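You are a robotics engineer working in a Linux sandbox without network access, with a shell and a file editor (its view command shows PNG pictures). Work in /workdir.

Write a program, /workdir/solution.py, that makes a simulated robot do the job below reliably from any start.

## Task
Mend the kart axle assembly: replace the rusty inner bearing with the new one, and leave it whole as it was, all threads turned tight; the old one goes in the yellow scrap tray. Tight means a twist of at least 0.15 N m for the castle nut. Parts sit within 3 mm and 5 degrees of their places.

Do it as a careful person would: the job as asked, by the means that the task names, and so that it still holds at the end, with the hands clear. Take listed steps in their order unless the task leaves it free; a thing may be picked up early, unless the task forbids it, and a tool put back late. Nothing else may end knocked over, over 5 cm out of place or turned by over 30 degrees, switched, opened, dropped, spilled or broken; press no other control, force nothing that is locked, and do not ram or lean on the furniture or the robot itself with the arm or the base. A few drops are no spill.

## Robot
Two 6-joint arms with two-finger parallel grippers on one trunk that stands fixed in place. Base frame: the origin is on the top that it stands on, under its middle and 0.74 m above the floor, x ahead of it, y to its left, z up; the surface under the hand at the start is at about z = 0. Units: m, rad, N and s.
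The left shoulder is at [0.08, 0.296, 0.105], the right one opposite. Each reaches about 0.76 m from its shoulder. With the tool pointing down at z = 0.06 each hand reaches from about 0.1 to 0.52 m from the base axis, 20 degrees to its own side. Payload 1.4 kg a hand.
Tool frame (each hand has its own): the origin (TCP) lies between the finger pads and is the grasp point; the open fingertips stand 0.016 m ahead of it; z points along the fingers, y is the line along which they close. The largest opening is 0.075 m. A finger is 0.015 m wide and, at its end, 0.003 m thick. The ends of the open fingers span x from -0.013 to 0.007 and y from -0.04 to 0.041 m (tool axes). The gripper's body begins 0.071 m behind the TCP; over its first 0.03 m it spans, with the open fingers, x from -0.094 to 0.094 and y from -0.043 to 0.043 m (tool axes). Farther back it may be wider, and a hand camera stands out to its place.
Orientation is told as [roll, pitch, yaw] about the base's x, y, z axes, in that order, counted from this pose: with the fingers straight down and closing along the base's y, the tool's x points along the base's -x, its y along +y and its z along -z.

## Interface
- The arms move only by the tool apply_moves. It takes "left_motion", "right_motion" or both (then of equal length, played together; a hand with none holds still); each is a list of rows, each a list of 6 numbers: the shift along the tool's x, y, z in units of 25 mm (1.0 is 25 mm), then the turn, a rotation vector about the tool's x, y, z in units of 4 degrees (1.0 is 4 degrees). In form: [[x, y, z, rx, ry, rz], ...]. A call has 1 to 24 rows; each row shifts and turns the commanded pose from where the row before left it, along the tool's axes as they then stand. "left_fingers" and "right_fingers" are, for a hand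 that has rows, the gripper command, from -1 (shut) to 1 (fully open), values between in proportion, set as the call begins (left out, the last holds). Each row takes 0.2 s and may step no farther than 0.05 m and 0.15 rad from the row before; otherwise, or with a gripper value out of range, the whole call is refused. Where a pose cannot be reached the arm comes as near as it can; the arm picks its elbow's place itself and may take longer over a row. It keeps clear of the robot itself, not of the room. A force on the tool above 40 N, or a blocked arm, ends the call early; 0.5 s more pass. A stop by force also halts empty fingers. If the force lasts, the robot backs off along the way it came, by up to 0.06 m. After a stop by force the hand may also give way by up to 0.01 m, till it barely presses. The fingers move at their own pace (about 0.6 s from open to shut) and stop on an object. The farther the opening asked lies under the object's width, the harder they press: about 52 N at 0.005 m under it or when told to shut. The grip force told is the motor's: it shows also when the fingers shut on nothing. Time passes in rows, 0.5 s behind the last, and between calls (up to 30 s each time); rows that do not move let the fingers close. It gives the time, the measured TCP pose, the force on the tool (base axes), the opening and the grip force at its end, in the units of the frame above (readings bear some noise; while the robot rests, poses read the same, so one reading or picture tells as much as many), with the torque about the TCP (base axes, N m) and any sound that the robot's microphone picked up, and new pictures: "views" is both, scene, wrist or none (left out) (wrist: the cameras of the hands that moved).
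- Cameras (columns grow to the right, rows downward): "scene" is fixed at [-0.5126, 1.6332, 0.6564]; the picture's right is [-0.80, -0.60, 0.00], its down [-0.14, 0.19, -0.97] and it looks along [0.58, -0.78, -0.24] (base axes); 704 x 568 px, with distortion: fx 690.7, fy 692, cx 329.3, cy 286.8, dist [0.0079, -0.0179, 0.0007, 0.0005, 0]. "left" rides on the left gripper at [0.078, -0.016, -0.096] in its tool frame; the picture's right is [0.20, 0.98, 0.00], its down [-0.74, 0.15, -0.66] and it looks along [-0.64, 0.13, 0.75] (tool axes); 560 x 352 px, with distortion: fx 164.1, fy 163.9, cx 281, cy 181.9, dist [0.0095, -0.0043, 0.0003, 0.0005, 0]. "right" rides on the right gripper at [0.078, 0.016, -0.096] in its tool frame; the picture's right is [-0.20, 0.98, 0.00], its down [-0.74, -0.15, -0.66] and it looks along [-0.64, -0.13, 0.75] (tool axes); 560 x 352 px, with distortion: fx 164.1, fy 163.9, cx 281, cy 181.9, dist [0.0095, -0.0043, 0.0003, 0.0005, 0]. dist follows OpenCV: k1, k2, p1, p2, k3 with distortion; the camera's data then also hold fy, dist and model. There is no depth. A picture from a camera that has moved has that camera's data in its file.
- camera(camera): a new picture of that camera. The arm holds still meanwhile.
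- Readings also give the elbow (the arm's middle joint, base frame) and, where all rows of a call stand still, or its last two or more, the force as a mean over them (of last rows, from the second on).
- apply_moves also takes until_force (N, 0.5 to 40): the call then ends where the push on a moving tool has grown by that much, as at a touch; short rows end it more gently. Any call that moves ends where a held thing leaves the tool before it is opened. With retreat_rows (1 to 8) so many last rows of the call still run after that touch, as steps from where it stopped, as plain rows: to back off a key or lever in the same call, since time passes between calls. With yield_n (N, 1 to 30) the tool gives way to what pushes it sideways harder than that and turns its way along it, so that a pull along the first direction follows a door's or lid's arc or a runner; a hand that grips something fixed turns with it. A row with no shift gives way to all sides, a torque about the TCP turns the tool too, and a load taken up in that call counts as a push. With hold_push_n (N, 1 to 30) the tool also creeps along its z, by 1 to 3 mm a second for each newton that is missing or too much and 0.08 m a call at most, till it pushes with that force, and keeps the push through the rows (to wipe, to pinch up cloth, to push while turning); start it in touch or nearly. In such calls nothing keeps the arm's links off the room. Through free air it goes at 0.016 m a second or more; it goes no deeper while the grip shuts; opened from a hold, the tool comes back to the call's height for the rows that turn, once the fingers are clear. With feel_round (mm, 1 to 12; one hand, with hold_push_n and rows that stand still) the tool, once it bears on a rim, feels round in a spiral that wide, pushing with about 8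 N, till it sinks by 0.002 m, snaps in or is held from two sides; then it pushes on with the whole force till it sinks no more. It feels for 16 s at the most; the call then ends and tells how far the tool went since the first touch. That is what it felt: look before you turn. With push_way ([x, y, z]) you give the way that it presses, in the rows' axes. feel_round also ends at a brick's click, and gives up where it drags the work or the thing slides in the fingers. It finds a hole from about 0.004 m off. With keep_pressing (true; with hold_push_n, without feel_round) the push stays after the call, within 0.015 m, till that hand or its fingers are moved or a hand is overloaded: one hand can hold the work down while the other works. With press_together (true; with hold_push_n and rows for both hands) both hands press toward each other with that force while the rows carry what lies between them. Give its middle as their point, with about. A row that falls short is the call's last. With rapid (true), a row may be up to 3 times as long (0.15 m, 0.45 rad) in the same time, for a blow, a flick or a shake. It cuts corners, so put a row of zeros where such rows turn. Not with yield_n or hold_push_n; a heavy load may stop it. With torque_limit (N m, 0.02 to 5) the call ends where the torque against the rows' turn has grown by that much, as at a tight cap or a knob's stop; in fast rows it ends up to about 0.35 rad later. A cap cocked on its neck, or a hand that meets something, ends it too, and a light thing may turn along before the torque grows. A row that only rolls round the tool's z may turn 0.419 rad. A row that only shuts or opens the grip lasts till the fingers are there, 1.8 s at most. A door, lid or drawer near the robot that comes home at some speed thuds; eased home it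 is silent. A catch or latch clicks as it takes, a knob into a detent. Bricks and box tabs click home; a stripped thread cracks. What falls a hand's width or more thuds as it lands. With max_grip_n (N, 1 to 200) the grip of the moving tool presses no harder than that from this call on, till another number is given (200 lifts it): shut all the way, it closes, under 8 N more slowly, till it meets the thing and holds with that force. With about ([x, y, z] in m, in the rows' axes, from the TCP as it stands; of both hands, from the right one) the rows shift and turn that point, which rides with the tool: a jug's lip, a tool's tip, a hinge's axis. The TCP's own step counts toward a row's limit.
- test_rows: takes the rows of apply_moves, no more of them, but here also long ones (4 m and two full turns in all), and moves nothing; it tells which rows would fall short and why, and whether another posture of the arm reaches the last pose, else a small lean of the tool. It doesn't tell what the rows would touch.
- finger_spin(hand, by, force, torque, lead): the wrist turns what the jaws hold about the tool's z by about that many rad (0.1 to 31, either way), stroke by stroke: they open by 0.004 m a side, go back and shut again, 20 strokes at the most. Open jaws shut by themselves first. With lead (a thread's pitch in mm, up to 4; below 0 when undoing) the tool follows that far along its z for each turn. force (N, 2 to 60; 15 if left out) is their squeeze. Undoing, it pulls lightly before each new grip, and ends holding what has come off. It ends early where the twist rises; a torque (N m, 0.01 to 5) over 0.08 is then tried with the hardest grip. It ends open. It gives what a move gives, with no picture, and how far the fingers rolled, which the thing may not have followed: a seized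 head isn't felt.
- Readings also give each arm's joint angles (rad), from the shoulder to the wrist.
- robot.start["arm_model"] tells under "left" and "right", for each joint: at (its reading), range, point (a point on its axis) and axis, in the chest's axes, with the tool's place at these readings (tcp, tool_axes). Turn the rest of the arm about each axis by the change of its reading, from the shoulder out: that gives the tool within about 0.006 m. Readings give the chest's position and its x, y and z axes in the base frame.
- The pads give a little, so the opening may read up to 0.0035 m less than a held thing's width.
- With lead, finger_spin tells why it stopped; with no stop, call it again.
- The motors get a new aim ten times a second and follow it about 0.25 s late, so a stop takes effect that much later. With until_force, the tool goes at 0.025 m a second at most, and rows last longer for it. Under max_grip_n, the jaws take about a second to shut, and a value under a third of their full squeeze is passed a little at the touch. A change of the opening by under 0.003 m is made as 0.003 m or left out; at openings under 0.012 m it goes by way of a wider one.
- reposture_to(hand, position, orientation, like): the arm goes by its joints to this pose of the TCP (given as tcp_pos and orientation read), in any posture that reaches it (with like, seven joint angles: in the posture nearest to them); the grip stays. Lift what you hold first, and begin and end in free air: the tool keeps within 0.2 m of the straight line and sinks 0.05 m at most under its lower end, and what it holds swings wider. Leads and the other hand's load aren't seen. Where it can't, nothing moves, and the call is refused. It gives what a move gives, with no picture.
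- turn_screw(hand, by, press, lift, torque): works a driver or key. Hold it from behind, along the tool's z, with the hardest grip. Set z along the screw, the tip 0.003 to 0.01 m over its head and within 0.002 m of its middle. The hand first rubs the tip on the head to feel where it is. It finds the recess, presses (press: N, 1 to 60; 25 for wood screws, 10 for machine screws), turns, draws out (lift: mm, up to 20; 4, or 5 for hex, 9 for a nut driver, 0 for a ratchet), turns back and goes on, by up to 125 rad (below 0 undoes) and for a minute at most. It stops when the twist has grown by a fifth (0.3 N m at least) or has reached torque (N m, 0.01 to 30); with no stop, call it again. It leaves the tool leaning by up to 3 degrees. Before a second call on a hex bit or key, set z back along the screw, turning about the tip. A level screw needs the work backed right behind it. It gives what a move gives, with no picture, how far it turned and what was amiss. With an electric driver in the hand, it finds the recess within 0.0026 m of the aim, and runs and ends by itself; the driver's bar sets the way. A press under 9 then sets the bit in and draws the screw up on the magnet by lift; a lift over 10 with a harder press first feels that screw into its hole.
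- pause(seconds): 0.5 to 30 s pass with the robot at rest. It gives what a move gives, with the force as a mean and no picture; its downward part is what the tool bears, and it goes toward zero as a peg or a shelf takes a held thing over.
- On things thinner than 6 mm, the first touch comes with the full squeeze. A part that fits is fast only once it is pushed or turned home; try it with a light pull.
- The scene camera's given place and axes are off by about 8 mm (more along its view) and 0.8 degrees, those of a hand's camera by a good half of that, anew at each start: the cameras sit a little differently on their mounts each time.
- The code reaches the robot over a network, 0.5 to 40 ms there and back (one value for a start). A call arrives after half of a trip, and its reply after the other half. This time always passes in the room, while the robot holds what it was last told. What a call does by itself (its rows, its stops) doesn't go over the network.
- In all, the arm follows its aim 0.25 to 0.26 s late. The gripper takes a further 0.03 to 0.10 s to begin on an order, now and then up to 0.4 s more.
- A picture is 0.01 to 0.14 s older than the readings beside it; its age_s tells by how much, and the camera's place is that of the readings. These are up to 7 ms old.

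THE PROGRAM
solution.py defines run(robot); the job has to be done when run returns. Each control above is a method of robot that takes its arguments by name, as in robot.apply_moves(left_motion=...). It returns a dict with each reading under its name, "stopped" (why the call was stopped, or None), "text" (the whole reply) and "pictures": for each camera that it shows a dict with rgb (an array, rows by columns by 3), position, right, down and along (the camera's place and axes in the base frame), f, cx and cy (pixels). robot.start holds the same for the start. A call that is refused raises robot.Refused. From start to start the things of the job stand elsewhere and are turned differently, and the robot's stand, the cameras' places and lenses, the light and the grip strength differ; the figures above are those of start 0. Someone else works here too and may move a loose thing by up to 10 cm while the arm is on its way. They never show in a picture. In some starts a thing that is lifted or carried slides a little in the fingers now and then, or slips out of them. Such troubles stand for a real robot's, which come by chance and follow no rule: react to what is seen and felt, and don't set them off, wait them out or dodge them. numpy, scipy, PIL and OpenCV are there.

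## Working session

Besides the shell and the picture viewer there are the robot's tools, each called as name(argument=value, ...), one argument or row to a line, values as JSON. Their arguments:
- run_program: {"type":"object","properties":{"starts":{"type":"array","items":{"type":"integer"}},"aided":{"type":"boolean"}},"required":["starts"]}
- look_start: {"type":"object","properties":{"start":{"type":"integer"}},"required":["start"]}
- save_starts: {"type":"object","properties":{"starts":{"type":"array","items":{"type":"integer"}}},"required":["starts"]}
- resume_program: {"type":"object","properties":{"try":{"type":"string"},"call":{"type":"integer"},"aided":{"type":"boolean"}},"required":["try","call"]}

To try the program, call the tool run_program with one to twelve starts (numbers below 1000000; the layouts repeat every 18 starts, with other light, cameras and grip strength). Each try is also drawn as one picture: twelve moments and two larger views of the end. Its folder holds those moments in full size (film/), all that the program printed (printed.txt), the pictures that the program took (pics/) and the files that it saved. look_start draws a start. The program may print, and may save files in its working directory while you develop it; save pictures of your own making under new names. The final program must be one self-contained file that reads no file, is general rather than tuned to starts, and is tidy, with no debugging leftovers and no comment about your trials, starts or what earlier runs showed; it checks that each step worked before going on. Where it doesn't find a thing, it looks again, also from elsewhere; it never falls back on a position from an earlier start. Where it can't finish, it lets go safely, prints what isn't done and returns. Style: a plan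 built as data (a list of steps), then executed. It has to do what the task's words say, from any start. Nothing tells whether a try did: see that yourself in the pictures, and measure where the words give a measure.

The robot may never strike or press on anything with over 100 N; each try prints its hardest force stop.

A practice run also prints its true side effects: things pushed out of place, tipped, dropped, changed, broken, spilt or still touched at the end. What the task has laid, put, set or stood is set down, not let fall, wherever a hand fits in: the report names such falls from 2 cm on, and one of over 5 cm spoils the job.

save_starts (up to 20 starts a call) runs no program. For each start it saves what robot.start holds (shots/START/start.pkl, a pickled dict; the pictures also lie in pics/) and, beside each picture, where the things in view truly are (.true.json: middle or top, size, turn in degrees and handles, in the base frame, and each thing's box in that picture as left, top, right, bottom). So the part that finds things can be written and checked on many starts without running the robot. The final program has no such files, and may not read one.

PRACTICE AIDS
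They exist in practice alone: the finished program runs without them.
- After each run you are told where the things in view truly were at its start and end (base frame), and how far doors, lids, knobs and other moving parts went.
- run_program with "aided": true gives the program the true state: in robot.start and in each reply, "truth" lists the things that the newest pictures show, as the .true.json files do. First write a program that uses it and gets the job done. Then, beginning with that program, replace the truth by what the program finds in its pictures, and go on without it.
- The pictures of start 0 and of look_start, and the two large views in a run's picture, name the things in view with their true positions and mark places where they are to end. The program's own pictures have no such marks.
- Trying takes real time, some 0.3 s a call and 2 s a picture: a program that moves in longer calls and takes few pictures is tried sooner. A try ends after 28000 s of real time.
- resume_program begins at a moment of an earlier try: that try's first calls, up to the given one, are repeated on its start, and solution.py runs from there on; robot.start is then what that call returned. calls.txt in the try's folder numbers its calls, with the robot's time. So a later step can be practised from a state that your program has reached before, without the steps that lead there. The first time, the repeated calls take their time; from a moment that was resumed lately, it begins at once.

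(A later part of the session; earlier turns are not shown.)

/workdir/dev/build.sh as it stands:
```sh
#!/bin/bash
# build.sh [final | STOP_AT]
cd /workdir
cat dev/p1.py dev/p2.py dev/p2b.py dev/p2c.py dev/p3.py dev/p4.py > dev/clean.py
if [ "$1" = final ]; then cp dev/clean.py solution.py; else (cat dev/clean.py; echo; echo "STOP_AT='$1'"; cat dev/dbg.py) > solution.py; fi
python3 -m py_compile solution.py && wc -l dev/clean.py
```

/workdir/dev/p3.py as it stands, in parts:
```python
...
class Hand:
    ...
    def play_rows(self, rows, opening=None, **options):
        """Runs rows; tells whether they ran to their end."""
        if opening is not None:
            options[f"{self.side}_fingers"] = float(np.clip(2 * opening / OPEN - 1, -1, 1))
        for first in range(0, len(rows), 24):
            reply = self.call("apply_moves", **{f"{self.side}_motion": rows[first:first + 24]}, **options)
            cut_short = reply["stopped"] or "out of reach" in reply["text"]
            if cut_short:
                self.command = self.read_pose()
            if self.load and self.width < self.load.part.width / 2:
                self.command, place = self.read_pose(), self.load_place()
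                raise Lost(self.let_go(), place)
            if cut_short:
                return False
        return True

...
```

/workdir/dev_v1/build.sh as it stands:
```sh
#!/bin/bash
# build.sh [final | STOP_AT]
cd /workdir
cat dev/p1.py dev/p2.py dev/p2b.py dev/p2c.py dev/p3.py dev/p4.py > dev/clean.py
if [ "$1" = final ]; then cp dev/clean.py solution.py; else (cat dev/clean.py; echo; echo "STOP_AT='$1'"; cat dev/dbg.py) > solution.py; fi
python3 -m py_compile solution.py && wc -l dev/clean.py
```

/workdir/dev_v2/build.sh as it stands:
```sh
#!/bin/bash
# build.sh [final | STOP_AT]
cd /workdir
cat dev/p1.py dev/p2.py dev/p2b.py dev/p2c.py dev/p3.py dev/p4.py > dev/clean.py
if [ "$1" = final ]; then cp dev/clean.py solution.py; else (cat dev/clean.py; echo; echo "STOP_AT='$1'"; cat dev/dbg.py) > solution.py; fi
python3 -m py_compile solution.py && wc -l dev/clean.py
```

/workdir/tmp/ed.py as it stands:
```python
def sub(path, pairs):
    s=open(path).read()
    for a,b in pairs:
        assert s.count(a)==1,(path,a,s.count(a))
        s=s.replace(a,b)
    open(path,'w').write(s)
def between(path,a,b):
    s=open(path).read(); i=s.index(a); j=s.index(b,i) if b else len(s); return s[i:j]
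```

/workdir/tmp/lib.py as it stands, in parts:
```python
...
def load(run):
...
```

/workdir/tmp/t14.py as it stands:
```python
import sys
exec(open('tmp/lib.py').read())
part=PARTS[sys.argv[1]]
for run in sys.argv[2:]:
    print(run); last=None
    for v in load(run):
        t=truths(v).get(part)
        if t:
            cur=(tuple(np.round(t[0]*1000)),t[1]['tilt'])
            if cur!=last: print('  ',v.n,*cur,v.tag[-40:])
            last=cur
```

resume_program(
  try="030_start54",
  call=70,
)

```text
start 54: the program ran to its end; ended at 131 s after 64 calls; force stops 0; side effects: none; picture: runs/034_start54/film.png
truly, at the start (base frame, m): new bearing middle [0.183, -0.222, 0.006], turned 43.0 degrees; kart hub middle [0.265, -0.12, 0.066], turned -90.0 degrees; dust cap middle [0.265, -0.12, 0.11], turned -90.0 degrees; yellow scrap tray top [0.37, 0.1, 0.004], turned -90.0 degrees; yellow scrap tray middle [0.37, 0.1, 0.014], turned -90.0 degrees; kart axle leaflet middle [0.545, -0.096, 0.133], turned -87.0 degrees; motor leaflet middle [0.59, 0.341, 0.133], turned 180.0 degrees; new spark plug middle [0.288, 0.515, 0.049], turned 180.0 degrees; carton leaflet middle [0.49, -0.621, 0.133], turned 0.0 degrees; reed block middle [0.222, 0.515, 0.027], turned 180.0 degrees; parts block middle [0.21, 0.515, 0.013], turned 180.0 degrees; small carburetor middle [0.135, 0.515, 0.064], turned 180.0 degrees; filter dish middle [0.3, 0.615, 0.006], turned 180.0 degrees; finned cylinder middle [0.703, 0.526, 0.026], turned -174.0 degrees
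truly, at the end (base frame, m): new bearing middle [0.183, -0.222, 0.006], turned 43.0 degrees; kart hub middle [0.264, -0.121, 0.066], turned -90.0 degrees; flanged outer bearing middle [0.265, -0.12, 0.093], turned -90.0 degrees; axle collar middle [0.265, -0.12, 0.106], turned -90.0 degrees; castle nut middle [0.265, -0.12, 0.119], turned -38.0 degrees; dust cap middle [0.284, -0.243, 0.025], turned -118.0 degrees; yellow scrap tray top [0.37, 0.1, 0.004], turned -90.0 degrees; yellow scrap tray middle [0.37, 0.1, 0.014], turned -90.0 degrees; kart axle leaflet middle [0.545, -0.096, 0.133], turned -87.0 degrees; new spark plug middle [0.288, 0.515, 0.049], turned 180.0 degrees; reed block middle [0.222, 0.515, 0.027], turned 180.0 degrees; small carburetor middle [0.135, 0.515, 0.064], turned 180.0 degrees; parts block middle [0.21, 0.515, 0.013], turned 180.0 degrees; motor leaflet middle [0.59, 0.341, 0.133], turned 180.0 degrees; pleated filter middle [0.21, 0.615, 0.014], turned 180.0 degrees
0.7:0.1/0.0  1.4:0.2/-0.18  2.1:0.4/-0.28  2.8:1.1/-0.28  3.5:1.6/-0.35  4.2:2.3/-0.28  4.9:2.9/-0.31  5.6:3.3/-0.3  6.3:4.1/-0.37  7.0:4.9/-0.3  7.7:5.4/-0.32  8.4:6.3/-0.31  9.1:6.9/-0.3  9.8:7.8/-0.3  10.5:8.4/-0.28  11.2:9.0/-0.28  11.9:9.8/-0.23  12.6:10.6/-0.32  
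far
19.6:18.4/-0.19  26.6:25.8/-0.15  33.6:33.1/-0.08  40.6:40.5/-0.09  47.6:47.5/-0.12  54.6:54.3/-0.07  55.3:55.4/-0.1  56.0:56.0/-0.06  56.7:56.1/-0.03  57.4:56.9/-0.06  58.1:57.6/-0.04  58.8:58.7/-0.06  59.5:59.2/-0.11  60.2:60.1/-0.11  
forward
59.5:60.0/0.0  58.8:59.7/0.06  58.1:58.9/0.05  57.4:58.4/0.05  56.7:57.7/0.04  56.0:57.0/0.05  55.3:56.3/0.04  54.6:55.1/0.04  53.9:54.7/0.04  53.2:53.8/0.03  
open
53.2:53.8/0.03  53.9:54.0/-0.02  54.6:54.3/-0.06  55.3:55.1/-0.08  56.0:55.5/-0.02  56.7:56.4/0.02  57.4:57.1/-0.05  58.1:57.9/-0.04  58.8:58.6/-0.06  59.5:58.9/-0.09  
forward
58.8:58.9/0.02  58.1:58.7/0.08  57.4:58.0/0.06  56.7:57.2/0.09  56.0:56.6/0.04  55.3:55.8/-0.02  54.6:55.0/0.02  53.9:53.9/0.01  53.2:53.3/0.05  52.5:52.8/0.08  51.8:52.0/0.09  51.1:51.2/0.0
```

```bash
cd /workdir && dev/build.sh ""
```

```text
1727 dev/clean.py
```

run_program(
  starts=[77,78,80,81,82,83,84,85,86,87,88,89],
  aided=true,
)

```text
start 77: the program ran to its end; ended at 1004 s after 740 calls; force stops 0; side effects: none; picture: runs/035_start77/film.png
truly, at the start (base frame, m): new bearing middle [0.378, -0.106, 0.006], turned -32.0 degrees; kart hub middle [0.315, 0.03, 0.066], turned -90.0 degrees; dust cap middle [0.315, 0.03, 0.11], turned -90.0 degrees; yellow scrap tray top [0.42, 0.25, 0.004], turned -90.0 degrees; yellow scrap tray middle [0.42, 0.25, 0.014], turned -90.0 degrees; carton leaflet middle [0.54, -0.471, 0.133], turned 0.0 degrees; motor leaflet middle [0.64, 0.491, 0.133], turned 180.0 degrees; kart axle leaflet middle [0.616, 0.038, 0.133], turned -83.0 degrees; new spark plug middle [0.338, 0.665, 0.049], turned 180.0 degrees; reed block middle [0.272, 0.665, 0.027], turned 180.0 degrees; label feeder middle [0.23,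 -0.654, 0.038], turned 0.0 degrees; parts block middle [0.26, 0.665, 0.013], turned 180.0 degrees; small carburetor middle [0.185, 0.665, 0.064], turned 180.0 degrees
truly, at the end (base frame, m): kart hub middle [0.315, 0.03, 0.066], turned -90.0 degrees; dust cap middle [0.315, 0.03, 0.11], turned -90.0 degrees; rusty inner bearing middle [0.424, 0.25, 0.01], turned -56.0 degrees; yellow scrap tray top [0.42, 0.25, 0.004], turned -90.0 degrees; yellow scrap tray middle [0.42, 0.25, 0.014], turned -90.0 degrees; carton leaflet middle [0.54, -0.471, 0.133], turned 0.0 degrees
[450s #298] scrap rusty bearing: Lost('the rusty bearing is lost or out of reach')
end 1004s calls 723 cpu 48 [('l', True), ('r', False)]

start 78: the program ran to its end; ended at 1056 s after 852 calls; force stops 0; side effects: none; picture: runs/035_start78/film.png
truly, at the start (base frame, m): new bearing middle [0.203, -0.173, 0.006], turned 59.0 degrees; kart hub middle [0.215, -0.02, 0.066], turned -90.0 degrees; dust cap middle [0.215, -0.02, 0.11], turned -90.0 degrees; yellow scrap tray top [0.32, 0.2, 0.004], turned -90.0 degrees; yellow scrap tray middle [0.32, 0.2, 0.014], turned -90.0 degrees; motor leaflet middle [0.54, 0.441, 0.133], turned 180.0 degrees; carton leaflet middle [0.44, -0.521, 0.133], turned 0.0 degrees; kart axle leaflet middle [0.52, -0.041, 0.133], turned -98.0 degrees; new spark plug middle [0.238, 0.615, 0.049], turned 180.0 degrees; reed block middle [0.172, 0.615, 0.027], turned 180.0 degrees; parts block middle [0.16, 0.615, 0.013], turned 180.0 degrees; finned cylinder middle [0.653, 0.626, 0.026], turned -174.0 degrees; small carburetor middle [0.085, 0.615, 0.064], turned 180.0 degrees
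truly, at the end (base frame, m): new bearing middle [0.215, -0.02, 0.042], turned 44.0 degrees; kart hub middle [0.215, -0.02, 0.066], turned -90.0 degrees; dust cap middle [0.215, -0.02, 0.11], turned -90.0 degrees; rusty inner bearing middle [0.323, 0.206, 0.01], turned -87.0 degrees; yellow scrap tray top [0.32, 0.2, 0.004], turned -90.0 degrees; yellow scrap tray middle [0.32, 0.2, 0.014], turned -90.0 degrees; carton leaflet middle [0.44, -0.521, 0.133], turned 0.0 degrees; motor leaflet middle [0.54, 0.441, 0.133], turned 180.0 degrees; new spark plug middle [0.238, 0.615, 0.049], turned 180.0 degrees; kart axle leaflet middle [0.52, -0.041, 0.133], turned -98.0 degrees
end 1056s calls 835 cpu 51 [('r', True), ('l', False)]

start 80: the program ran to its end; ended at 1009 s after 768 calls; force stops 0; side effects: none; picture: runs/035_start80/film.png
truly, at the start (base frame, m): new bearing middle [0.39, -0.125, 0.006], turned -106.0 degrees; kart hub middle [0.315, -0.02, 0.066], turned -90.0 degrees; dust cap middle [0.315, -0.02, 0.11], turned -90.0 degrees; yellow scrap tray top [0.42, 0.2, 0.004], turned -90.0 degrees; yellow scrap tray middle [0.42, 0.2, 0.014], turned -90.0 degrees; carton leaflet middle [0.54, -0.521, 0.133], turned 0.0 degrees; motor leaflet middle [0.64, 0.441, 0.133], turned 180.0 degrees; new spark plug middle [0.338, 0.615, 0.049], turned 180.0 degrees; reed block middle [0.272, 0.615, 0.027], turned 180.0 degrees; parts block middle [0.26, 0.615, 0.013], turned 180.0 degrees; kart axle leaflet middle [0.634, 0.016, 0.133], turned -79.0 degrees; small carburetor middle [0.185, 0.615, 0.064], turned 180.0 degrees; filter dish middle [0.35, 0.715, 0.006], turned 180.0 degrees; label feeder middle [0.23, -0.704, 0.038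], turned 0.0 degrees
truly, at the end (base frame, m): new bearing middle [0.315, -0.02, 0.042], turned -87.0 degrees; kart hub middle [0.316, -0.02, 0.066], turned -88.0 degrees; flanged outer bearing middle [0.315, -0.02, 0.093], turned -88.0 degrees; dust cap middle [0.316, -0.02, 0.11], turned -90.0 degrees; rusty inner bearing middle [0.425, 0.2, 0.01], turned -53.0 degrees; yellow scrap tray top [0.42, 0.201, 0.004], turned -90.0 degrees; yellow scrap tray middle [0.42, 0.201, 0.014], turned -90.0 degrees; new spark plug middle [0.338, 0.615, 0.049], turned 180.0 degrees; small carburetor middle [0.185, 0.615, 0.064], turned 180.0 degrees; reed block middle [0.272, 0.615, 0.027], turned 180.0 degrees; carton leaflet middle [0.54, -0.521, 0.133], turned 0.0 degrees; parts block middle [0.26, 0.615, 0.013], turned 180.0 degrees
end 1009s calls 754 cpu 54 [('r', True), ('l', True)]

start 81: the program ran to its end; ended at 952 s after 740 calls; force stops 0; side effects: none; picture: runs/035_start81/film.png
truly, at the start (base frame, m): kart hub middle [0.215, 0.03, 0.066], turned -90.0 degrees; dust cap middle [0.215, 0.03, 0.11], turned -90.0 degrees; yellow scrap tray top [0.32, 0.25, 0.004], turned -90.0 degrees; yellow scrap tray middle [0.32, 0.25, 0.014], turned -90.0 degrees; carton leaflet middle [0.44, -0.471, 0.133], turned 0.0 degrees; kart axle leaflet middle [0.535, 0.087, 0.133], turned -103.0 degrees; motor leaflet middle [0.54, 0.491, 0.133], turned 180.0 degrees; new spark plug middle [0.238, 0.665, 0.049], turned 180.0 degrees; small returns carton front top flap middle [0.365, -0.691, 0.004], turned to 0.0 degrees (shut 90.0, open 0.0); small returns carton left top flap middle [0.33, -0.695, 0.01], turned to 0.0 degrees (shut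 90.0, open 0.0); small returns carton back top flap middle [0.515, -0.691, 0.013], turned to 0.0 degrees (shut 90.0, open 0.0); reed block middle [0.172, 0.665, 0.027], turned 180.0 degrees
truly, at the end (base frame, m): kart hub middle [0.216, 0.03, 0.066], turned -89.0 degrees; dust cap middle [0.216, 0.03, 0.11], turned -90.0 degrees; rusty inner bearing middle [0.325, 0.251, 0.01], turned -36.0 degrees; yellow scrap tray middle [0.32, 0.251, 0.014], turned -90.0 degrees; carton leaflet middle [0.44, -0.471, 0.133], turned 0.0 degrees; kart axle leaflet middle [0.535, 0.087, 0.133], turned -103.0 degrees; motor leaflet middle [0.54, 0.491, 0.133], turned 180.0 degrees
truly, parts that move: small returns carton front top flap turns from 90 (shut) to 0 (open) degrees: 0 at the start, 0 to 0 on the way, 0 at the end; small returns carton left top flap turns from 90 (shut) to 0 (open) degrees: 0 at the start, 0 to 0 on the way, 0 at the end; small returns carton back top flap turns from 90 (shut) to 0 (open) degrees: 0 at the start, 0 to 0 on the way, 0 at the end
end 952s calls 724 cpu 47 [('l', True), ('r', False)]

start 82: the simulator could not run this start; take another

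start 83: the program ran to its end; ended at 1154 s after 990 calls; force stops 1, the hardest at 40 N; side effects: none; picture: runs/035_start83/film.png
truly, at the start (base frame, m): new bearing middle [0.153, -0.016, 0.006], turned -112.0 degrees; kart hub middle [0.315, 0.03, 0.066], turned -90.0 degrees; dust cap middle [0.315, 0.03, 0.11], turned -90.0 degrees; yellow scrap tray top [0.42, 0.25, 0.004], turned -90.0 degrees; yellow scrap tray middle [0.42, 0.25, 0.014], turned -90.0 degrees; carton leaflet middle [0.54, -0.471, 0.133], turned 0.0 degrees; kart axle leaflet middle [0.597, 0.044, 0.133], turned -94.0 degrees; motor leaflet middle [0.64, 0.491, 0.133], turned 180.0 degrees; new spark plug middle [0.338, 0.665, 0.049], turned 180.0 degrees; label feeder middle [0.23, -0.654, 0.038], turned 0.0 degrees; reed block middle [0.272, 0.665, 0.027], turned 180.0 degrees; parts block middle [0.26, 0.665, 0.013], turned 180.0 degrees; small returns carton left top flap middle [0.43, -0.695, 0.01], turned to 0.0 degrees (shut 90.0, open 0.0); small carburetor middle [0.185, 0.665, 0.064], turned 180.0 degrees
truly, at the end (base frame, m): kart hub middle [0.315, 0.03, 0.066], turned -90.0 degrees; dust cap middle [0.315, 0.03, 0.11], turned -89.0 degrees; rusty inner bearing middle [0.426, 0.249, 0.01], turned -53.0 degrees; yellow scrap tray top [0.42, 0.253, 0.004], turned -90.0 degrees; yellow scrap tray middle [0.42, 0.253, 0.014], turned -90.0 degrees; carton leaflet middle [0.54, -0.471, 0.133], turned 0.0 degrees
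truly, parts that move: small returns carton left top flap turns from 90 (shut) to 0 (open) degrees: 0 at the start, 0 to 0 on the way, 0 at the end
[492s #403] set_aside spacer: Mishap('the spacer does not come off')
end 1154s calls 974 cpu 56 [('l', True), ('r', False)]

start 84: the program ran to its end; ended at 976 s after 729 calls; force stops 0; side effects: none; picture: runs/035_start84/film.png
truly, at the start (base frame, m): new bearing middle [0.349, 0.128, 0.006], turned -52.0 degrees; kart hub middle [0.215, 0.03, 0.066], turned -90.0 degrees; dust cap middle [0.215, 0.03, 0.11], turned -90.0 degrees; yellow scrap tray top [0.32, 0.25, 0.004], turned -90.0 degrees; yellow scrap tray middle [0.32, 0.25, 0.014], turned -90.0 degrees; carton leaflet middle [0.44, -0.471, 0.133], turned 0.0 degrees; kart axle leaflet middle [0.535, 0.13, 0.133], turned -82.0 degrees; motor leaflet middle [0.54, 0.491, 0.133], turned 180.0 degrees; new spark plug middle [0.238, 0.665, 0.049], turned 180.0 degrees; small returns carton front top flap middle [0.365, -0.691, 0.004], turned to 0.0 degrees (shut 90.0, open 0.0); small returns carton left top flap middle [0.33, -0.695, 0.01], turned to 0.0 degrees (shut 90.0, open 0.0); small returns carton back top flap middle [0.515, -0.691, 0.013], turned to 0.0 degrees (shut 90.0, open 0.0); reed block middle [0.172, 0.665, 0.027], turned 180.0 degrees
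truly, at the end (base frame, m): kart hub middle [0.215, 0.03, 0.066], turned -91.0 degrees; dust cap middle [0.215, 0.03, 0.11], turned -90.0 degrees; rusty inner bearing middle [0.321, 0.251, 0.01], turned -41.0 degrees; yellow scrap tray top [0.32, 0.25, 0.004], turned -90.0 degrees; yellow scrap tray middle [0.32, 0.25, 0.014], turned -90.0 degrees; carton leaflet middle [0.44, -0.471, 0.133], turned 0.0 degrees; kart axle leaflet middle [0.535, 0.13, 0.133], turned -82.0 degrees; motor leaflet middle [0.54, 0.491, 0.133], turned 180.0 degrees
truly, parts that move: small returns carton front top flap turns from 90 (shut) to 0 (open) degrees: 0 at the start, 0 to 0 on the way, 0 at the end; small returns carton left top flap turns from 90 (shut) to 0 (open) degrees: 0 at the start, 0 to 0 on the way, 0 at the end; small returns carton back top flap turns from 90 (shut) to 0 (open) degrees: 0 at the start, 0 to 0 on the way, 0 at the end
end 976s calls 713 cpu 46 [('l', True), ('r', False)]

start 85: the program ran to its end; ended at 945 s after 722 calls; force stops 0; side effects: none; picture: runs/035_start85/film.png
truly, at the start (base frame, m): new bearing middle [0.379, -0.145, 0.006], turned -20.0 degrees; kart hub middle [0.265, -0.02, 0.066], turned -90.0 degrees; dust cap middle [0.265, -0.02, 0.11], turned -90.0 degrees; yellow scrap tray top [0.37, 0.2, 0.004], turned -90.0 degrees; yellow scrap tray middle [0.37, 0.2, 0.014], turned -90.0 degrees; motor leaflet middle [0.59, 0.441, 0.133], turned 180.0 degrees; carton leaflet middle [0.49, -0.521, 0.133], turned 0.0 degrees; kart axle leaflet middle [0.605, 0.093, 0.133], turned -102.0 degrees; new spark plug middle [0.288, 0.615, 0.049], turned 180.0 degrees; reed block middle [0.222,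 0.615, 0.027], turned 180.0 degrees; parts block middle [0.21, 0.615, 0.013], turned 180.0 degrees; small carburetor middle [0.135, 0.615, 0.064], turned 180.0 degrees; filter dish middle [0.3, 0.715, 0.006], turned 180.0 degrees
truly, at the end (base frame, m): new bearing middle [0.265, -0.02, 0.042], turned 8.0 degrees; kart hub middle [0.265, -0.02, 0.066], turned -90.0 degrees; dust cap middle [0.265, -0.02, 0.11], turned -89.0 degrees; rusty inner bearing middle [0.372, 0.205, 0.01], turned -84.0 degrees; yellow scrap tray top [0.368, 0.201, 0.004], turned -90.0 degrees; yellow scrap tray middle [0.368, 0.201, 0.014], turned -90.0 degrees; carton leaflet middle [0.49, -0.521, 0.133], turned 0.0 degrees; new spark plug middle [0.288, 0.615, 0.049], turned 180.0 degrees; reed block middle [0.222, 0.615, 0.027], turned 180.0 degrees; motor leaflet middle [0.59, 0.441, 0.133], turned 180.0 degrees; small carburetor middle [0.135, 0.615, 0.064], turned 180.0 degrees; parts block middle [0.21, 0.615, 0.013], turned 180.0 degrees
end 945s calls 704 cpu 46 [('r', True), ('l', False)]

start 86: the program ran to its end; ended at 934 s after 688 calls; force stops 0; side effects: none; picture: runs/035_start86/film.png
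truly, at the start (base frame, m): new bearing middle [0.353, -0.287, 0.006], turned 77.0 degrees; kart hub middle [0.315, -0.12, 0.066], turned -90.0 degrees; dust cap middle [0.315, -0.12, 0.11], turned -90.0 degrees; yellow scrap tray top [0.42, 0.1, 0.004], turned -90.0 degrees; yellow scrap tray middle [0.42, 0.1, 0.014], turned -90.0 degrees; motor leaflet middle [0.64, 0.341, 0.133], turned 180.0 degrees; new spark plug middle [0.338, 0.515, 0.049], turned 180.0 degrees; kart axle leaflet middle [0.626, -0.046, 0.133], turned -98.0 degrees; reed block middle [0.272, 0.515, 0.027], turned 180.0 degrees; parts block middle [0.26, 0.515, 0.013], turned 180.0 degrees; carton leaflet middle [0.54, -0.621, 0.133], turned 0.0 degrees; small carburetor middle [0.185, 0.515, 0.064], turned 180.0 degrees; filter dish middle [0.35, 0.615, 0.006], turned 180.0 degrees; pleated filter middle [0.26, 0.615, 0.014], turned 180.0 degrees
truly, at the end (base frame, m): new bearing middle [0.315, -0.12, 0.042], turned 111.0 degrees; kart hub middle [0.315, -0.12, 0.066], turned -90.0 degrees; dust cap middle [0.315, -0.12, 0.11], turned -90.0 degrees; rusty inner bearing middle [0.425, 0.104, 0.01], turned -77.0 degrees; yellow scrap tray top [0.42, 0.1, 0.004], turned -90.0 degrees; small carburetor middle [0.185, 0.515, 0.064], turned 180.0 degrees; new spark plug middle [0.338, 0.515, 0.049], turned 180.0 degrees; reed block middle [0.272, 0.515, 0.027], turned 180.0 degrees; parts block middle [0.26, 0.515, 0.013], turned 180.0 degrees; yellow scrap tray middle [0.42, 0.1, 0.014], turned -90.0 degrees
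end 934s calls 672 cpu 47 [('r', True), ('l', False)]

start 87: the program ran to its end; ended at 1009 s after 733 calls; force stops 0; side effects: none; picture: runs/035_start87/film.png
truly, at the start (base frame, m): kart hub middle [0.265, 0.03, 0.066], turned -90.0 degrees; dust cap middle [0.265, 0.03, 0.11], turned -90.0 degrees; yellow scrap tray top [0.37, 0.25, 0.004], turned -90.0 degrees; yellow scrap tray middle [0.37, 0.25, 0.014], turned -90.0 degrees; carton leaflet middle [0.49, -0.471, 0.133], turned 0.0 degrees; kart axle leaflet middle [0.582, 0.119, 0.133], turned -89.0 degrees; motor leaflet middle [0.59, 0.491, 0.133], turned 180.0 degrees; new spark plug middle [0.288, 0.665, 0.049], turned 180.0 degrees; small returns carton left top flap middle [0.38, -0.695, 0.01], turned to 0.0 degrees (shut 90.0, open 0.0); reed block middle [0.222, 0.665, 0.027], turned 180.0 degrees; label feeder middle [0.18, -0.654, 0.038], turned 0.0 degrees; parts block middle [0.21, 0.665, 0.013], turned 180.0 degrees
truly, at the end (base frame, m): kart hub middle [0.265, 0.03, 0.066], turned -90.0 degrees; dust cap middle [0.265, 0.03, 0.11], turned -93.0 degrees; rusty inner bearing middle [0.371, 0.25, 0.01], turned -46.0 degrees; yellow scrap tray top [0.37, 0.25, 0.004], turned -90.0 degrees; yellow scrap tray middle [0.37, 0.25, 0.014], turned -90.0 degrees; carton leaflet middle [0.49, -0.471, 0.133], turned 0.0 degrees; kart axle leaflet middle [0.582, 0.119, 0.133], turned -89.0 degrees
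truly, parts that move: small returns carton left top flap turns from 90 (shut) to 0 (open) degrees: 0 at the start, 0 to 0 on the way, 0 at the end
end 1009s calls 718 cpu 53 [('l', True), ('r', True)]

start 88: the program ran to its end; ended at 1006 s after 739 calls; force stops 0; side effects: none; picture: runs/035_start88/film.png
truly, at the start (base frame, m): kart hub middle [0.215, -0.12, 0.066], turned -90.0 degrees; dust cap middle [0.215, -0.12, 0.11], turned -90.0 degrees; yellow scrap tray top [0.32, 0.1, 0.004], turned -90.0 degrees; yellow scrap tray middle [0.32, 0.1, 0.014], turned -90.0 degrees; motor leaflet middle [0.54, 0.341, 0.133], turned 180.0 degrees; kart axle leaflet middle [0.532, -0.031, 0.133], turned -78.0 degrees; carton leaflet middle [0.44, -0.621, 0.133], turned 0.0 degrees; new spark plug middle [0.238, 0.515, 0.049], turned 180.0 degrees; reed block middle [0.172, 0.515, 0.027], turned 180.0 degrees; parts block middle [0.16, 0.515, 0.013], turned 180.0 degrees; finned cylinder middle [0.653, 0.526, 0.026], turned -174.0 degrees; small carburetor middle [0.085, 0.515, 0.064], turned 180.0 degrees; filter dish middle [0.25, 0.615, 0.006], turned 180.0 degrees
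truly, at the end (base frame, m): new bearing middle [0.215, -0.12, 0.042], turned 175.0 degrees; bearing spacer tube middle [0.215, -0.12, 0.066], turned -90.0 degrees; kart hub middle [0.215, -0.12, 0.066], turned -89.0 degrees; axle collar middle [0.215, -0.12, 0.106], turned -91.0 degrees; dust cap middle [0.215, -0.12, 0.11], turned -89.0 degrees; rusty inner bearing middle [0.323, 0.103, 0.01], turned -82.0 degrees; new spark plug middle [0.238, 0.515, 0.049], turned 180.0 degrees; motor leaflet middle [0.54, 0.341, 0.133], turned 180.0 degrees; reed block middle [0.172, 0.515, 0.027], turned 180.0 degrees; yellow scrap tray middle [0.321, 0.1, 0.014], turned -90.0 degrees; parts block middle [0.16, 0.515, 0.013], turned 180.0 degrees; small carburetor middle [0.085, 0.515, 0.064], turned 180.0 degrees; kart axle leaflet middle [0.532, -0.031, 0.133], turned -78.0 degrees
end 1006s calls 715 cpu 56 [('r', True), ('l', True)]

start 89: the program ran to its end; ended at 1026 s after 786 calls; force stops 0; side effects: none; picture: runs/035_start89/film.png
truly, at the start (base frame, m): new bearing middle [0.417, -0.163, 0.006], turned -120.0 degrees; kart hub middle [0.315, 0.08, 0.066], turned -90.0 degrees; dust cap middle [0.315, 0.08, 0.11], turned -90.0 degrees; yellow scrap tray top [0.42, 0.3, 0.004], turned -90.0 degrees; yellow scrap tray middle [0.42, 0.3, 0.014], turned -90.0 degrees; carton leaflet middle [0.54, -0.421, 0.133], turned 0.0 degrees; kart axle leaflet middle [0.635, 0.062, 0.133], turned -84.0 degrees; motor leaflet middle [0.64, 0.541, 0.133], turned 180.0 degrees; label feeder middle [0.23, -0.604, 0.038], turned 0.0 degrees; small returns carton left top flap middle [0.43, -0.645, 0.01], turned to 0.0 degrees (shut 90.0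, open 0.0); small returns carton front top flap middle [0.465, -0.641, 0.004], turned to 0.0 degrees (shut 90.0, open 0.0); new spark plug middle [0.338, 0.715, 0.049], turned 180.0 degrees; reed block middle [0.272, 0.715, 0.027], turned 180.0 degrees; small returns carton left wall middle [0.43, -0.73, 0.01], turned to 2.0 degrees (shut 90.0, open 0.0)
truly, at the end (base frame, m): kart hub middle [0.315, 0.081, 0.066], turned -90.0 degrees; dust cap middle [0.315, 0.081, 0.11], turned -90.0 degrees; rusty inner bearing middle [0.426, 0.301, 0.01], turned -48.0 degrees; yellow scrap tray top [0.42, 0.3, 0.004], turned -90.0 degrees; yellow scrap tray middle [0.42, 0.3, 0.014], turned -90.0 degrees; carton leaflet middle [0.54, -0.421, 0.133], turned 0.0 degrees; label feeder middle [0.23, -0.604, 0.038], turned 0.0 degrees
truly, parts that move: small returns carton left top flap turns from 90 (shut) to 0 (open) degrees: 0 at the start, 0 to 0 on the way, 0 at the end; small returns carton front top flap turns from 90 (shut) to 0 (open) degrees: 0 at the start, 0 to 0 on the way, 0 at the end; small returns carton left wall turns from 90 (shut) to 0 (open) degrees: 2 at the start, 2 to 2 on the way, 2 at the end
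end 1026s calls 770 cpu 46 [('l', True), ('r', False)]
```

```bash
cd /workdir; awk '/===== set_aside spacer/,/===== scrap/' runs/035_start83/trace.txt | cut -c1-250 | head -50; python3 tmp/t14.py 'bearing spacer tube' 035_start83 | head -20
```

```text
# ===== set_aside spacer
# > take_off spacer lr
386 l 475.7 at [ -0.1   7.4 166.9] [-43.8  17.4] lag [-0.2  4.8  0.1] [-0.1 -0.2  0.6] F [-2.1, 3.1, -2.1] Tz 0.01 w 40.1 rows 11 
387 l picture
#   stand share 1.0
388 l 477.4 at [  0.6   3.9 112.9] [-44.1  17.1] lag [2.  2.7 0.9] [0.1 0.  0.7] F [1.5, -1.6, 1.2] Tz 0.03 w 40.1 rows 6 
389 l 478.2 at [ -0.2   1.2 112.5] [-44.7  17.4] lag [2.7 1.9 4.5] [ 0.1 -0.2  0.5] F [0.2, 1.2, 0.7] Tz 0.0 w 40.1 rows 1 
390 l 478.9 at [  0.    1.  108.6] [-44.7  17.5] lag [3.8 1.8 4.5] [-0.  -0.5  0.6] F [1.7, -0.5, 1.8] Tz 0.02 w 40.1 rows 1 
391 l 479.6 at [ -2.    0.8 106.8] [-44.9  17.3] lag [2.9 1.2 3.5] [-0.2 -0.4  0.5] F [0.3, -0.3, 1.4] Tz -0.01 w 40.1 rows 1 
392 l 480.5 at [ -2.7   0.7 100.2] [-45.   17.1] lag [2.1 1.2 3.8] [-0.1 -0.3  0.4] F [0.3, 0.2, 1.4] Tz -0.01 w 40.1 rows 2 
393 l 481.4 at [-3.7  1.2 93. ] [-45.   17.2] lag [0.4 1.4 2.5] [-0.1 -0.3  0.4] F [1.6, -1.1, 2.1] Tz 0.0 w 40.1 rows 2 
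394 l 482.3 at [-2.1  0.2 90.1] [-45.   17.5] lag [0.9 0.3 5.6] [-0.3 -0.6  0.4] F [0.1, 0.8, 1.3] Tz 0.04 w 40.1 rows 2 
395 l 483.2 at [-2.   0.6 85.1] [-44.9  17.5] lag [0.6 0.2 5.5] [-0.3 -0.6  0.4] F [-0.2, -0.7, 0.5] Tz 0.01 w 40.1 rows 2 
#   = lower P[-1.3  1.3 86.2][-44.7  17.2] -> -0.0011
396 l 484.0 at [-2.7  0.1 84.8] [-45.2  17.4] lag [0.2 0.1 4.2] [-0.4 -0.7  0.2] F [-0.9, 0.0, 1.2] Tz 0.05 w 40.1 rows 1 
397 l 484.7 at [-1.7  3.6 82.9] [-44.7  16.6] lag [-1.3  1.2  1.4] [-0.  -0.2  0. ] F [-2.3, 0.9, -0.1] Tz 0.03 w 40.1 rows 1 
398 l 485.4 at [-0.   2.5 85.7] [-44.8  16.9] lag [-1.2  0.8  1.6] [ 0.1 -0.  -0.3] F [0.4, 0.1, 0.0] Tz 0.0 w 40.1 rows 1 
399 l 486.1 at [ 0.9  1.3 85.9] [-44.7  17.3] lag [2.  1.8 1.3] [-0.1 -0.   0.1] F [1.5, -0.9, 1.4] Tz 0.01 w 40.1 rows 1 
400 l 487.0 at [-0.9 -0.2 85.8] [-44.8  17.3] lag [0.3 0.3 1.2] [-0.3  0.2 -0. ] F [1.5, 0.7, -0.7] Tz -0.03 w 24.5 rows 1 
401 l 490.6 at [ -1.1   0.2 108.1] [-44.3   7.5] lag [ -1.    2.  -73.8] [7.  6.8 0.5] F [3.4, -3.3, 2.6] Tz 0.09 w 14.6 rows 15 stopped in row 15 (left hand): the force on the tool passed its limit at 40 N (the readings are from after the stop); the
402 l 491.4 at [ -0.9   0.7 108. ] [-44.3   7.4] lag [-0.5  1.6 -0.1] [ 0.2  0.  -0.1] F [1.6, -1.7, -0.1] Tz 0.0 w 14.6 rows 1 
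403 l 492.3 at [ -1.    0.6 108.1] [-44.3   7.4] lag [-0.6  1.5  0. ] [ 0.2  0.  -0.1] F [1.2, -0.7, 0.6] Tz 0.0 w 39.4 rows 1 
# !! take_off spacer lr Mishap('the spacer does not come off')
# !!!! set_aside spacer Mishap('the spacer does not come off')
# > recover the spacer does not come off
404 l 493.8 at [ -2.2   0.4 165.3] [-44.6   8.2] lag [-1.2  1.6  0. ] [-0.6 -0.5 -0.3] F [3.0, -1.8, 1.3] Tz -0.06 w 39.4 rows 4 
# > take_off spacer lr
405 l 495.3 at [ -3.1   0.3 161.4] [-45.   17.4] lag [-0.7  0.1 -0.7] [-0.4  0.2 -0. ] F [3.5, -2.9, 2.5] Tz -0.01 w 39.4 rows 4 
406 l picture
#   stand share 1.0
407 l 497.1 at [ -2.8   1.4 108.1] [-45.   17.3] lag [-1.5  0.1  0.4] [-0.3  0.2 -0.3] F [3.6, -4.3, 1.5] Tz 0.01 w 39.4 rows 6 
408 l 497.8 at [ -2.    1.1 108.1] [-44.9  17.3] lag [-1.6  0.3  0.6] [-0.6  0.3 -0.3] F [2.3, -3.0, 1.7] Tz -0.01 w 39.4 rows 1 
409 l 498.7 at [ -2.4   1.5 102.3] [-45.   17.3] lag [-2.   0.6  0.5] [-0.6  0.3 -0.4] F [2.9, -3.1, 2.5] Tz 0.06 w 39.4 rows 2 
410 l 499.6 at [-0.8  0.6 98.7] [-45.1  17.8] lag [-1.2 -0.4  2.7] [-0.8 -0.1 -0.5] F [-0.5, -2.1, 1.1] Tz 0.05 w 39.4 rows 2 
411 l 500.6 at [-0.8  0.4 92.9] [-45.1  18. ] lag [-0.9 -1.   3. ] [-1.  -0.2 -0.6] F [0.8, -1.4, 1.3] Tz 0.02 w 39.4 rows 2 
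412 l 501.5 at [-0.3  1.  88.6] [-45.   18.1] lag [-0.9 -1.6  4.5] [-1.1 -0.3 -0.6] F [0.1, 0.2, 1.9] Tz 0.03 w 39.4 rows 2 
413 l 502.4 at [-0.7  0.6 86. ] [-45.   18.1] lag [-0.5 -1.7  5.3] [-1.1 -0.3 -0.5] F [0.4, 0.1, 1.3] Tz -0.01 w 39.4 rows 2 
#   = lower P[-1.3  1.3 86.2][-44.7  17.2] -> -0.0002
414 l 503.3 at [-0.8  2.9 84. ] [-44.7  17.5] lag [0.5 0.  3.3] [-1.1 -0.5 -0.3] F [-5.1, 4.4, -1.4] Tz 0.05 w 39.4 rows 1 
415 l 504.0 at [-2.2  3.5 83. ] [-44.7  17.1] lag [-0.7  1.7  0.7] [-0.8 -0.6 -0.4] F [-0.8, 2.1, -0.6] Tz -0.06 w 39.4 rows 1 
416 l 504.9 at [-1.3  2.5 86.9] [-44.7  17. ] lag [-0.2  2.7  2.1] [-0.7 -0.4 -0.3] F [1.8, -1.8, 0.6] Tz 0.02 w 39.4 rows 1 
417 l 505.6 at [-1.9  1.8 87. ] [-44.7  16.9] lag [-0.8  3.1  2.6] [-0.5 -0.2 -0.3] F [-0.7, 0.7, -1.3] Tz -0.01 w 39.4 rows 1 
418 l 506.5 at [-2.4  1.3 87. ] [-44.8  17. ] lag [-1.3  2.6  2.6] [-0.7 -0.1 -0.4] F [0.3, 1.1, -0.7] Tz -0.01 w 23.8 rows 1 
419 l 510.0 at [ -5.4   1.  186.8] [-45.2  16.9] lag [-2.2  3.   0.8] [-0.8 -0.2 -0.4] F [-3.9, 5.0, -3.9] Tz -0.03 w 23.8 rows 15 
# > park 
#   = is_allowed P[97.7 61.3 99. ][-29.3  17. ] P[97.7 61.3 39. ][-29.3  17. ] -> True
#   = free_spot  -> ([100.  60.   0.],-0.5115)
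# >> set_down [100.  60.   0.] -0.5115
420 l 513.6 at [96.2 60.1 76.6] [-29.5  17.6] lag [-1.4 -1.1  2.5] [-0.6 -0.4 -0.2] F [-7.0, 3.4, -2.1] Tz 0.05 w 23.8 rows 11 
421 l 514.5 at [95.3 60.7 65.6] [-29.5  17.4] lag [-2.3 -0.5  4.5] [-0.5 -0.2 -0.2] F [1.4, -1.8, 1.2] Tz 0.03 w 23.8 rows 2 Traceback (most recent call last):
  File "/workdir/tmp/t14.py", line 3, in <module>
    part=PARTS[sys.argv[1]]
         ~~~~~^^^^^^^^^^^^^
KeyError: 'bearing spacer tube'
```

```bash
cd /workdir && python3 tmp/summ.py 035_start78 035_start83 | cut -c1-200; awk '/> set_down/{c++} c==7' runs/035_start83/trace.txt | cut -c1-220 | head -22
```

```text
--- 035_start78
draw_back              #0      5s 
find_assembly          #4     38s s0.99 s0.99 s0.95 s0.93 s0.79 s0.91 s0.9 studs45.5
find_supplies          #32     0s tray0.65 arr[107.3 228.1 tray0.82 arr[107.4 220.8 tray0.22 arr[123.7 178.5 tray0.8 arr[102.9 219.7 tray0.0 None tray0.0 None tray0.64 arr[109.5 225.1 f(-12,-153)0.95
set_aside dust cap     #32    32s s0.92 L-0.4 spot([120. 0. 0.],0.7873) L10.6 f(+0.1,+0.6)0.81
set_aside castle nut   #60   205s s0.97 NF NF NT spot([ -60. -100. 0.],1.0733) L10.7 f(-1.8,-3.3)0.71
set_aside collar       #167   28s s0.91 L7.4 spot([ 60. -100. 0.],0.6894) L11.2 f(-0.5,-0.3)0.81
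set_aside outer bearin #194   25s s0.94 L-0.4 spot([-120. -20. 0.],1.4275) L9.0 f(-0.8,-1.9)0.73
set_aside hub          #214   35s s0.96 L-1.2 spot([-40. 140. 0.],1.2978) L10.7 f(-0.3,-0.2)0.79
set_aside spacer       #244   32s s1.0 L-0.5 spot([ 0. -100. 0.],0.8491) L8.6 f(-1.0,+0.0)0.89
scrap rusty bearing    #272   33s s1.0 L0.4 tray0.79 arr[105. 221.8 L12.0 f(+4.7,+6.5)0.93
mount new bearing      #299   57s f(-1.0,-0.5)0.87 L6.2 L6.2 s1.0 on1.49
mount spacer           #355   36s f(+0.0,-1.2)0.91 L-1.2 L6.6 s1.0 on1.74
mount hub              #391   49s f(-0.8,-0.5)0.8 L-2.1 L5.1 s0.92 on1.60
align hub              #441    1s s0.9 studs45.5
mount outer bearing    #443   32s f(-0.8,-2.3)0.72 L0.2 L6.4 s0.94 on1.68
mount collar           #474   35s f(-0.6,-1.6)0.82 L8.4 L7.4 s0.94 on1.40
screw castle nut       #511  360s f(+0.3,-1.3)0.78 L7.3 L11.4 RT L6.7 STOP#777 TT s0.93 on1.47
press dust cap         #783   46s f(+0.5,-1.2)0.82 L-1.9 L5.3 SNAP L4.3 s0.94 on1.88
stand_down             #832    8s 
--- 035_start83
draw_back              #0      5s 
find_assembly          #4     37s s0.92 s0.94 s0.99 s1.0 s0.71 s0.86 s0.95 studs45.0
find_supplies          #32     0s tray0.93 arr[107. 220. tray0.56 arr[105.6 207.4 tray0.88 arr[105.8 220.4 tray0.02 arr[138. 161.2 tray0.97 arr[107.8 218.5 tray0.97 arr[109.3 222.2 tray0.51 arr[106.2 
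set_aside dust cap     #32    32s s0.97 L-2.3 spot([ 0. 120. 0.],-0.5058) L9.7 f(-0.1,-0.4)0.73
set_aside castle nut   #61   309s s0.87 NF NF NF NF NF NT spot([-120. 20. 0.],-1.0245) L13.6 f(-0.5,-1.0)0.74
set_aside collar       #303   28s s0.84 L7.8 spot([-100. -60. 0.],-1.0905) L12.4 f(+1.1,-0.2)0.84
set_aside outer bearin #330   27s s0.86 L-0.8 spot([ -20. -120. 0.],-0.9969) L8.2 f(+1.1,-0.4)0.68
set_aside hub          #355   34s s0.91 L-0.8 spot([-100. 140. 0.],-0.645) L11.1 f(+0.5,+0.2)0.79
set_aside spacer       #385   52s s1.0 L-1.1 STOP#401 !!#403'the spacer does not come off') s1.0 L-0.2 spot([100. 60. 0.],-0.5115) L9.2 f(+0.5,-1.0)0.9
scrap rusty bearing    #432   30s s1.0 L-0.4 tray0.91 arr[104.3 219. L10.8 f(+6.0,+1.5)0.93
mount new bearing      #456   48s f(+1.0,-2.5)0.84 L10.2 L7.7 s0.97 on1.45
mount spacer           #502   39s f(+0.1,-0.4)0.92 L-1.1 L6.0 s1.0 on1.52
mount hub              #542   44s f(+0.5,+0.7)0.79 L-0.9 L5.0 s0.9 on1.64
align hub              #584    1s s0.87 studs45.5
mount outer bearing    #586   36s f(+0.8,+1.5)0.69 L-0.2 L6.0 s0.9 on1.76
mount collar           #623   34s f(+1.4,+0.6)0.85 L9.1 L7.5 s0.91 on1.41
screw castle nut       #660  349s f(+0.0,-0.5)0.69 L9.5 L12.0 RT L6.8 STOP#924 TT s0.98 on1.49
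press dust cap         #930   41s f(+0.5,+0.2)0.74 L-0.7 L6.4 SNAP L4.4 s0.87 on1.80
stand_down             #971    8s 
# > set_down [104.3 219.    4. ] -0.1316
445 l 545.0 at [100.  223.5  67. ] [-7.4 29.1] lag [-1.1  2.   2.7] [-0.6  0.  -0.1] F [-2.6, 0.3, 0.1] Tz -0.03 w 39.8 rows 6 
446 l 545.9 at [100.5 222.6  50.1] [-7.7 28.9] lag [-0.4  2.9  2.8] [-0.6  0.2 -0.1] F [0.4, -0.1, 1.1] Tz 0.0 w 39.8 rows 2 
447 l 546.6 at [101.2 218.2  45.1] [-7.8 29. ] lag [-0.   1.2  2. ] [-0.7  0.2 -0.3] F [3.6, 0.7, 1.0] Tz -0.07 w 39.8 rows 1 
448 l 547.5 at [101.1 217.9  39.4] [-7.8 29.2] lag [-0.1  0.9  2. ] [-0.7 -0.  -0.3] F [0.1, 1.6, 2.2] Tz -0.03 w 39.8 rows 2 
449 l 548.4 at [ 98.9 218.1  32.6] [-7.7 29. ] lag [-2.2  0.3  1.4] [-0.7  0.2 -0.3] F [-0.4, 0.6, 1.4] Tz -0.03 w 39.8 rows 2 
450 l 549.3 at [100.2 218.   26.2] [-7.7 29. ] lag [-2.  -0.5  0.9] [-0.7  0.2 -0.3] F [0.7, 0.0, 1.4] Tz -0.02 w 39.8 rows 2 
451 l 550.3 at [103.  217.2  24. ] [-7.9 29.6] lag [ 0.8 -1.2  4.6] [-0.8 -0.4 -0.3] F [-0.2, -1.2, 2.5] Tz 0.02 w 39.8 rows 2 
452 l 551.2 at [107.  217.   23.7] [-7.9 30.9] lag [ 6.1 -2.6 10. ] [-1.  -1.7 -0.2] F [0.6, -1.0, 6.5] Tz 0.04 w 39.8 rows 2 
453 l 551.9 at [106.6 217.5  23.9] [-8.  30.9] lag [ 8.5 -4.3 -0.2] [-1.  -1.7 -0.5] F [4.0, -1.4, 0.9] Tz 0.02 w 39.8 rows 1 
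#   = lower P[100.9 219.5  12.9][-7.5 29. ] -> 0.0108
454 l 552.8 at [105.7 217.2  24.1] [-7.9 30.9] lag [ 7.6 -4.5 -0. ] [-1.2 -1.7 -0.4] F [2.6, -1.3, 0.7] Tz -0.03 w 55.8 rows 1 
455 l 554.1 at [101.5 220.6  65.4] [-7.9 30.8] lag [-1.8  1.  -8.2] [-0.4  0.3 -0.1] F [-1.4, -1.4, -1.2] Tz 0.05 w 55.8 rows 4 
456 l picture
#   find rusty bearing view 456 hint [110.6 216.8   0. ] -> [116.6 218.3   0. ] 0.93
# ===== mount new bearing
# > pick_up new bearing lr
# >> lift new bearing lr
#   = is_allowed P[-163.4  -42.7   78.2][-70.8  28.6] P[-163.4  -42.7   18.2][-70.8  28.6] -> True
#   = choose_grip new bearing [-162.   -46.7    0. ] lr -> (left,-1.2362,0.5)
457 l 560.2 at [-161.6  -42.8   77.3] [-70.6  29.3] lag [ 0.4 -0.7 -0.2] [-0.6 -0.2 -0.1] F [-0.1, 0.2, -0.6] Tz 0.0 w 55.8 rows 24 
458 l 560.9 at [-161.9  -42.9   77.3] [-70.8  29.4] lag [ 0.1 -0.8 -0.2] [-0.7 -0.1 -0.2] F [0.0, -2.2, 0.6] Tz 0.01 w 55.8 rows 1 
```

```bash
cd /workdir && python3 - <<'E'
import sys; sys.path.insert(0,'tmp')
from ed import sub
sub('dev/p3.py',[("if self.load and self.width < self.load.part.width / 2:","if self.load and self.width < 0.7 * self.load.part.width:")])
E
dev/build.sh "" && grep -n "0.7 \* self.load" solution.py
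# narrowest openings read while something was held, over the recent batches
python3 - <<'E'
import glob,re,collections
for r in sorted(glob.glob('/workdir/runs/02[5]_*')+glob.glob('/workdir/runs/03[05]_*')):
    try: L=open(r+'/trace.txt').read().split('\n')
    except: continue
    for i,l in enumerate(L):
        if l and l[0]!='#' and ' w ' in l:
            w=float(re.search(r' w (\S+)',l)[1])
            if w<22.3 or 'left the' in l or 'slip' in l: print(r[-11:],l[:60],'w',w,l.split('rows')[1][:110])
E
```

```text
1727 dev/clean.py
840:            if self.load and self.width < 0.7 * self.load.part.width:
025_start40 314 r 415.7 at [ -1.8  -1.5 155.9] [41.  17.6] lag [ -0.1  - w 0.0  16 stopped in row 11 (right hand): the held thing left the tool; the commanded pose is now the measured one
025_start43 395 r 504.2 at [ -3.8  -2.6 148.6] [34.7 27.8] lag [ -1.1    w 0.0  17 stopped in row 15 (right hand): the held thing left the tool; the commanded pose is now the measured one
025_start43 412 r 522.1 at [ -3.6  -1.3 116.8] [34.8 27.9] lag [ -1.8  - w 14.1  16 stopped in row 10 (right hand): the held thing left the tool; the commanded pose is now the measured one
030_start55 249 r 377.7 at [ -2.5  -1.9 153.7] [52.  17.3] lag [ -0.6  - w 0.0  15 stopped in row 12 (right hand): the held thing left the tool; the commanded pose is now the measured one
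030_start58 516 r 630.4 at [-71.   76.5 130.8] [58.6 16.4] lag [-71.3  7 w 0.0  15 stopped in row 6 (right hand): the held thing left the tool; the commanded pose is now the measured one
030_start59 300 l 449.5 at [ -4.4   2.5 162.5] [-46.6  27.9] lag [ 0.2   w 0.0  17 stopped in row 17 (left hand): the held thing left the tool; the commanded pose is now the measured one
035_start77 297 l 448.9 at [-3.4  2.9 98.8] [-46.2  27.8] lag [ -1.9   0 w 14.4  16 stopped in row 8 (left hand): the held thing left the tool; the commanded pose is now the measured one
035_start83 401 l 490.6 at [ -1.1   0.2 108.1] [-44.3   7.5] lag [ -1.   w 14.6  15 stopped in row 15 (left hand): the force on the tool passed its limit at 40 N (the readings are from after
035_start83 402 l 491.4 at [ -0.9   0.7 108. ] [-44.3   7.4] lag [-0.5   w 14.6  1 
```

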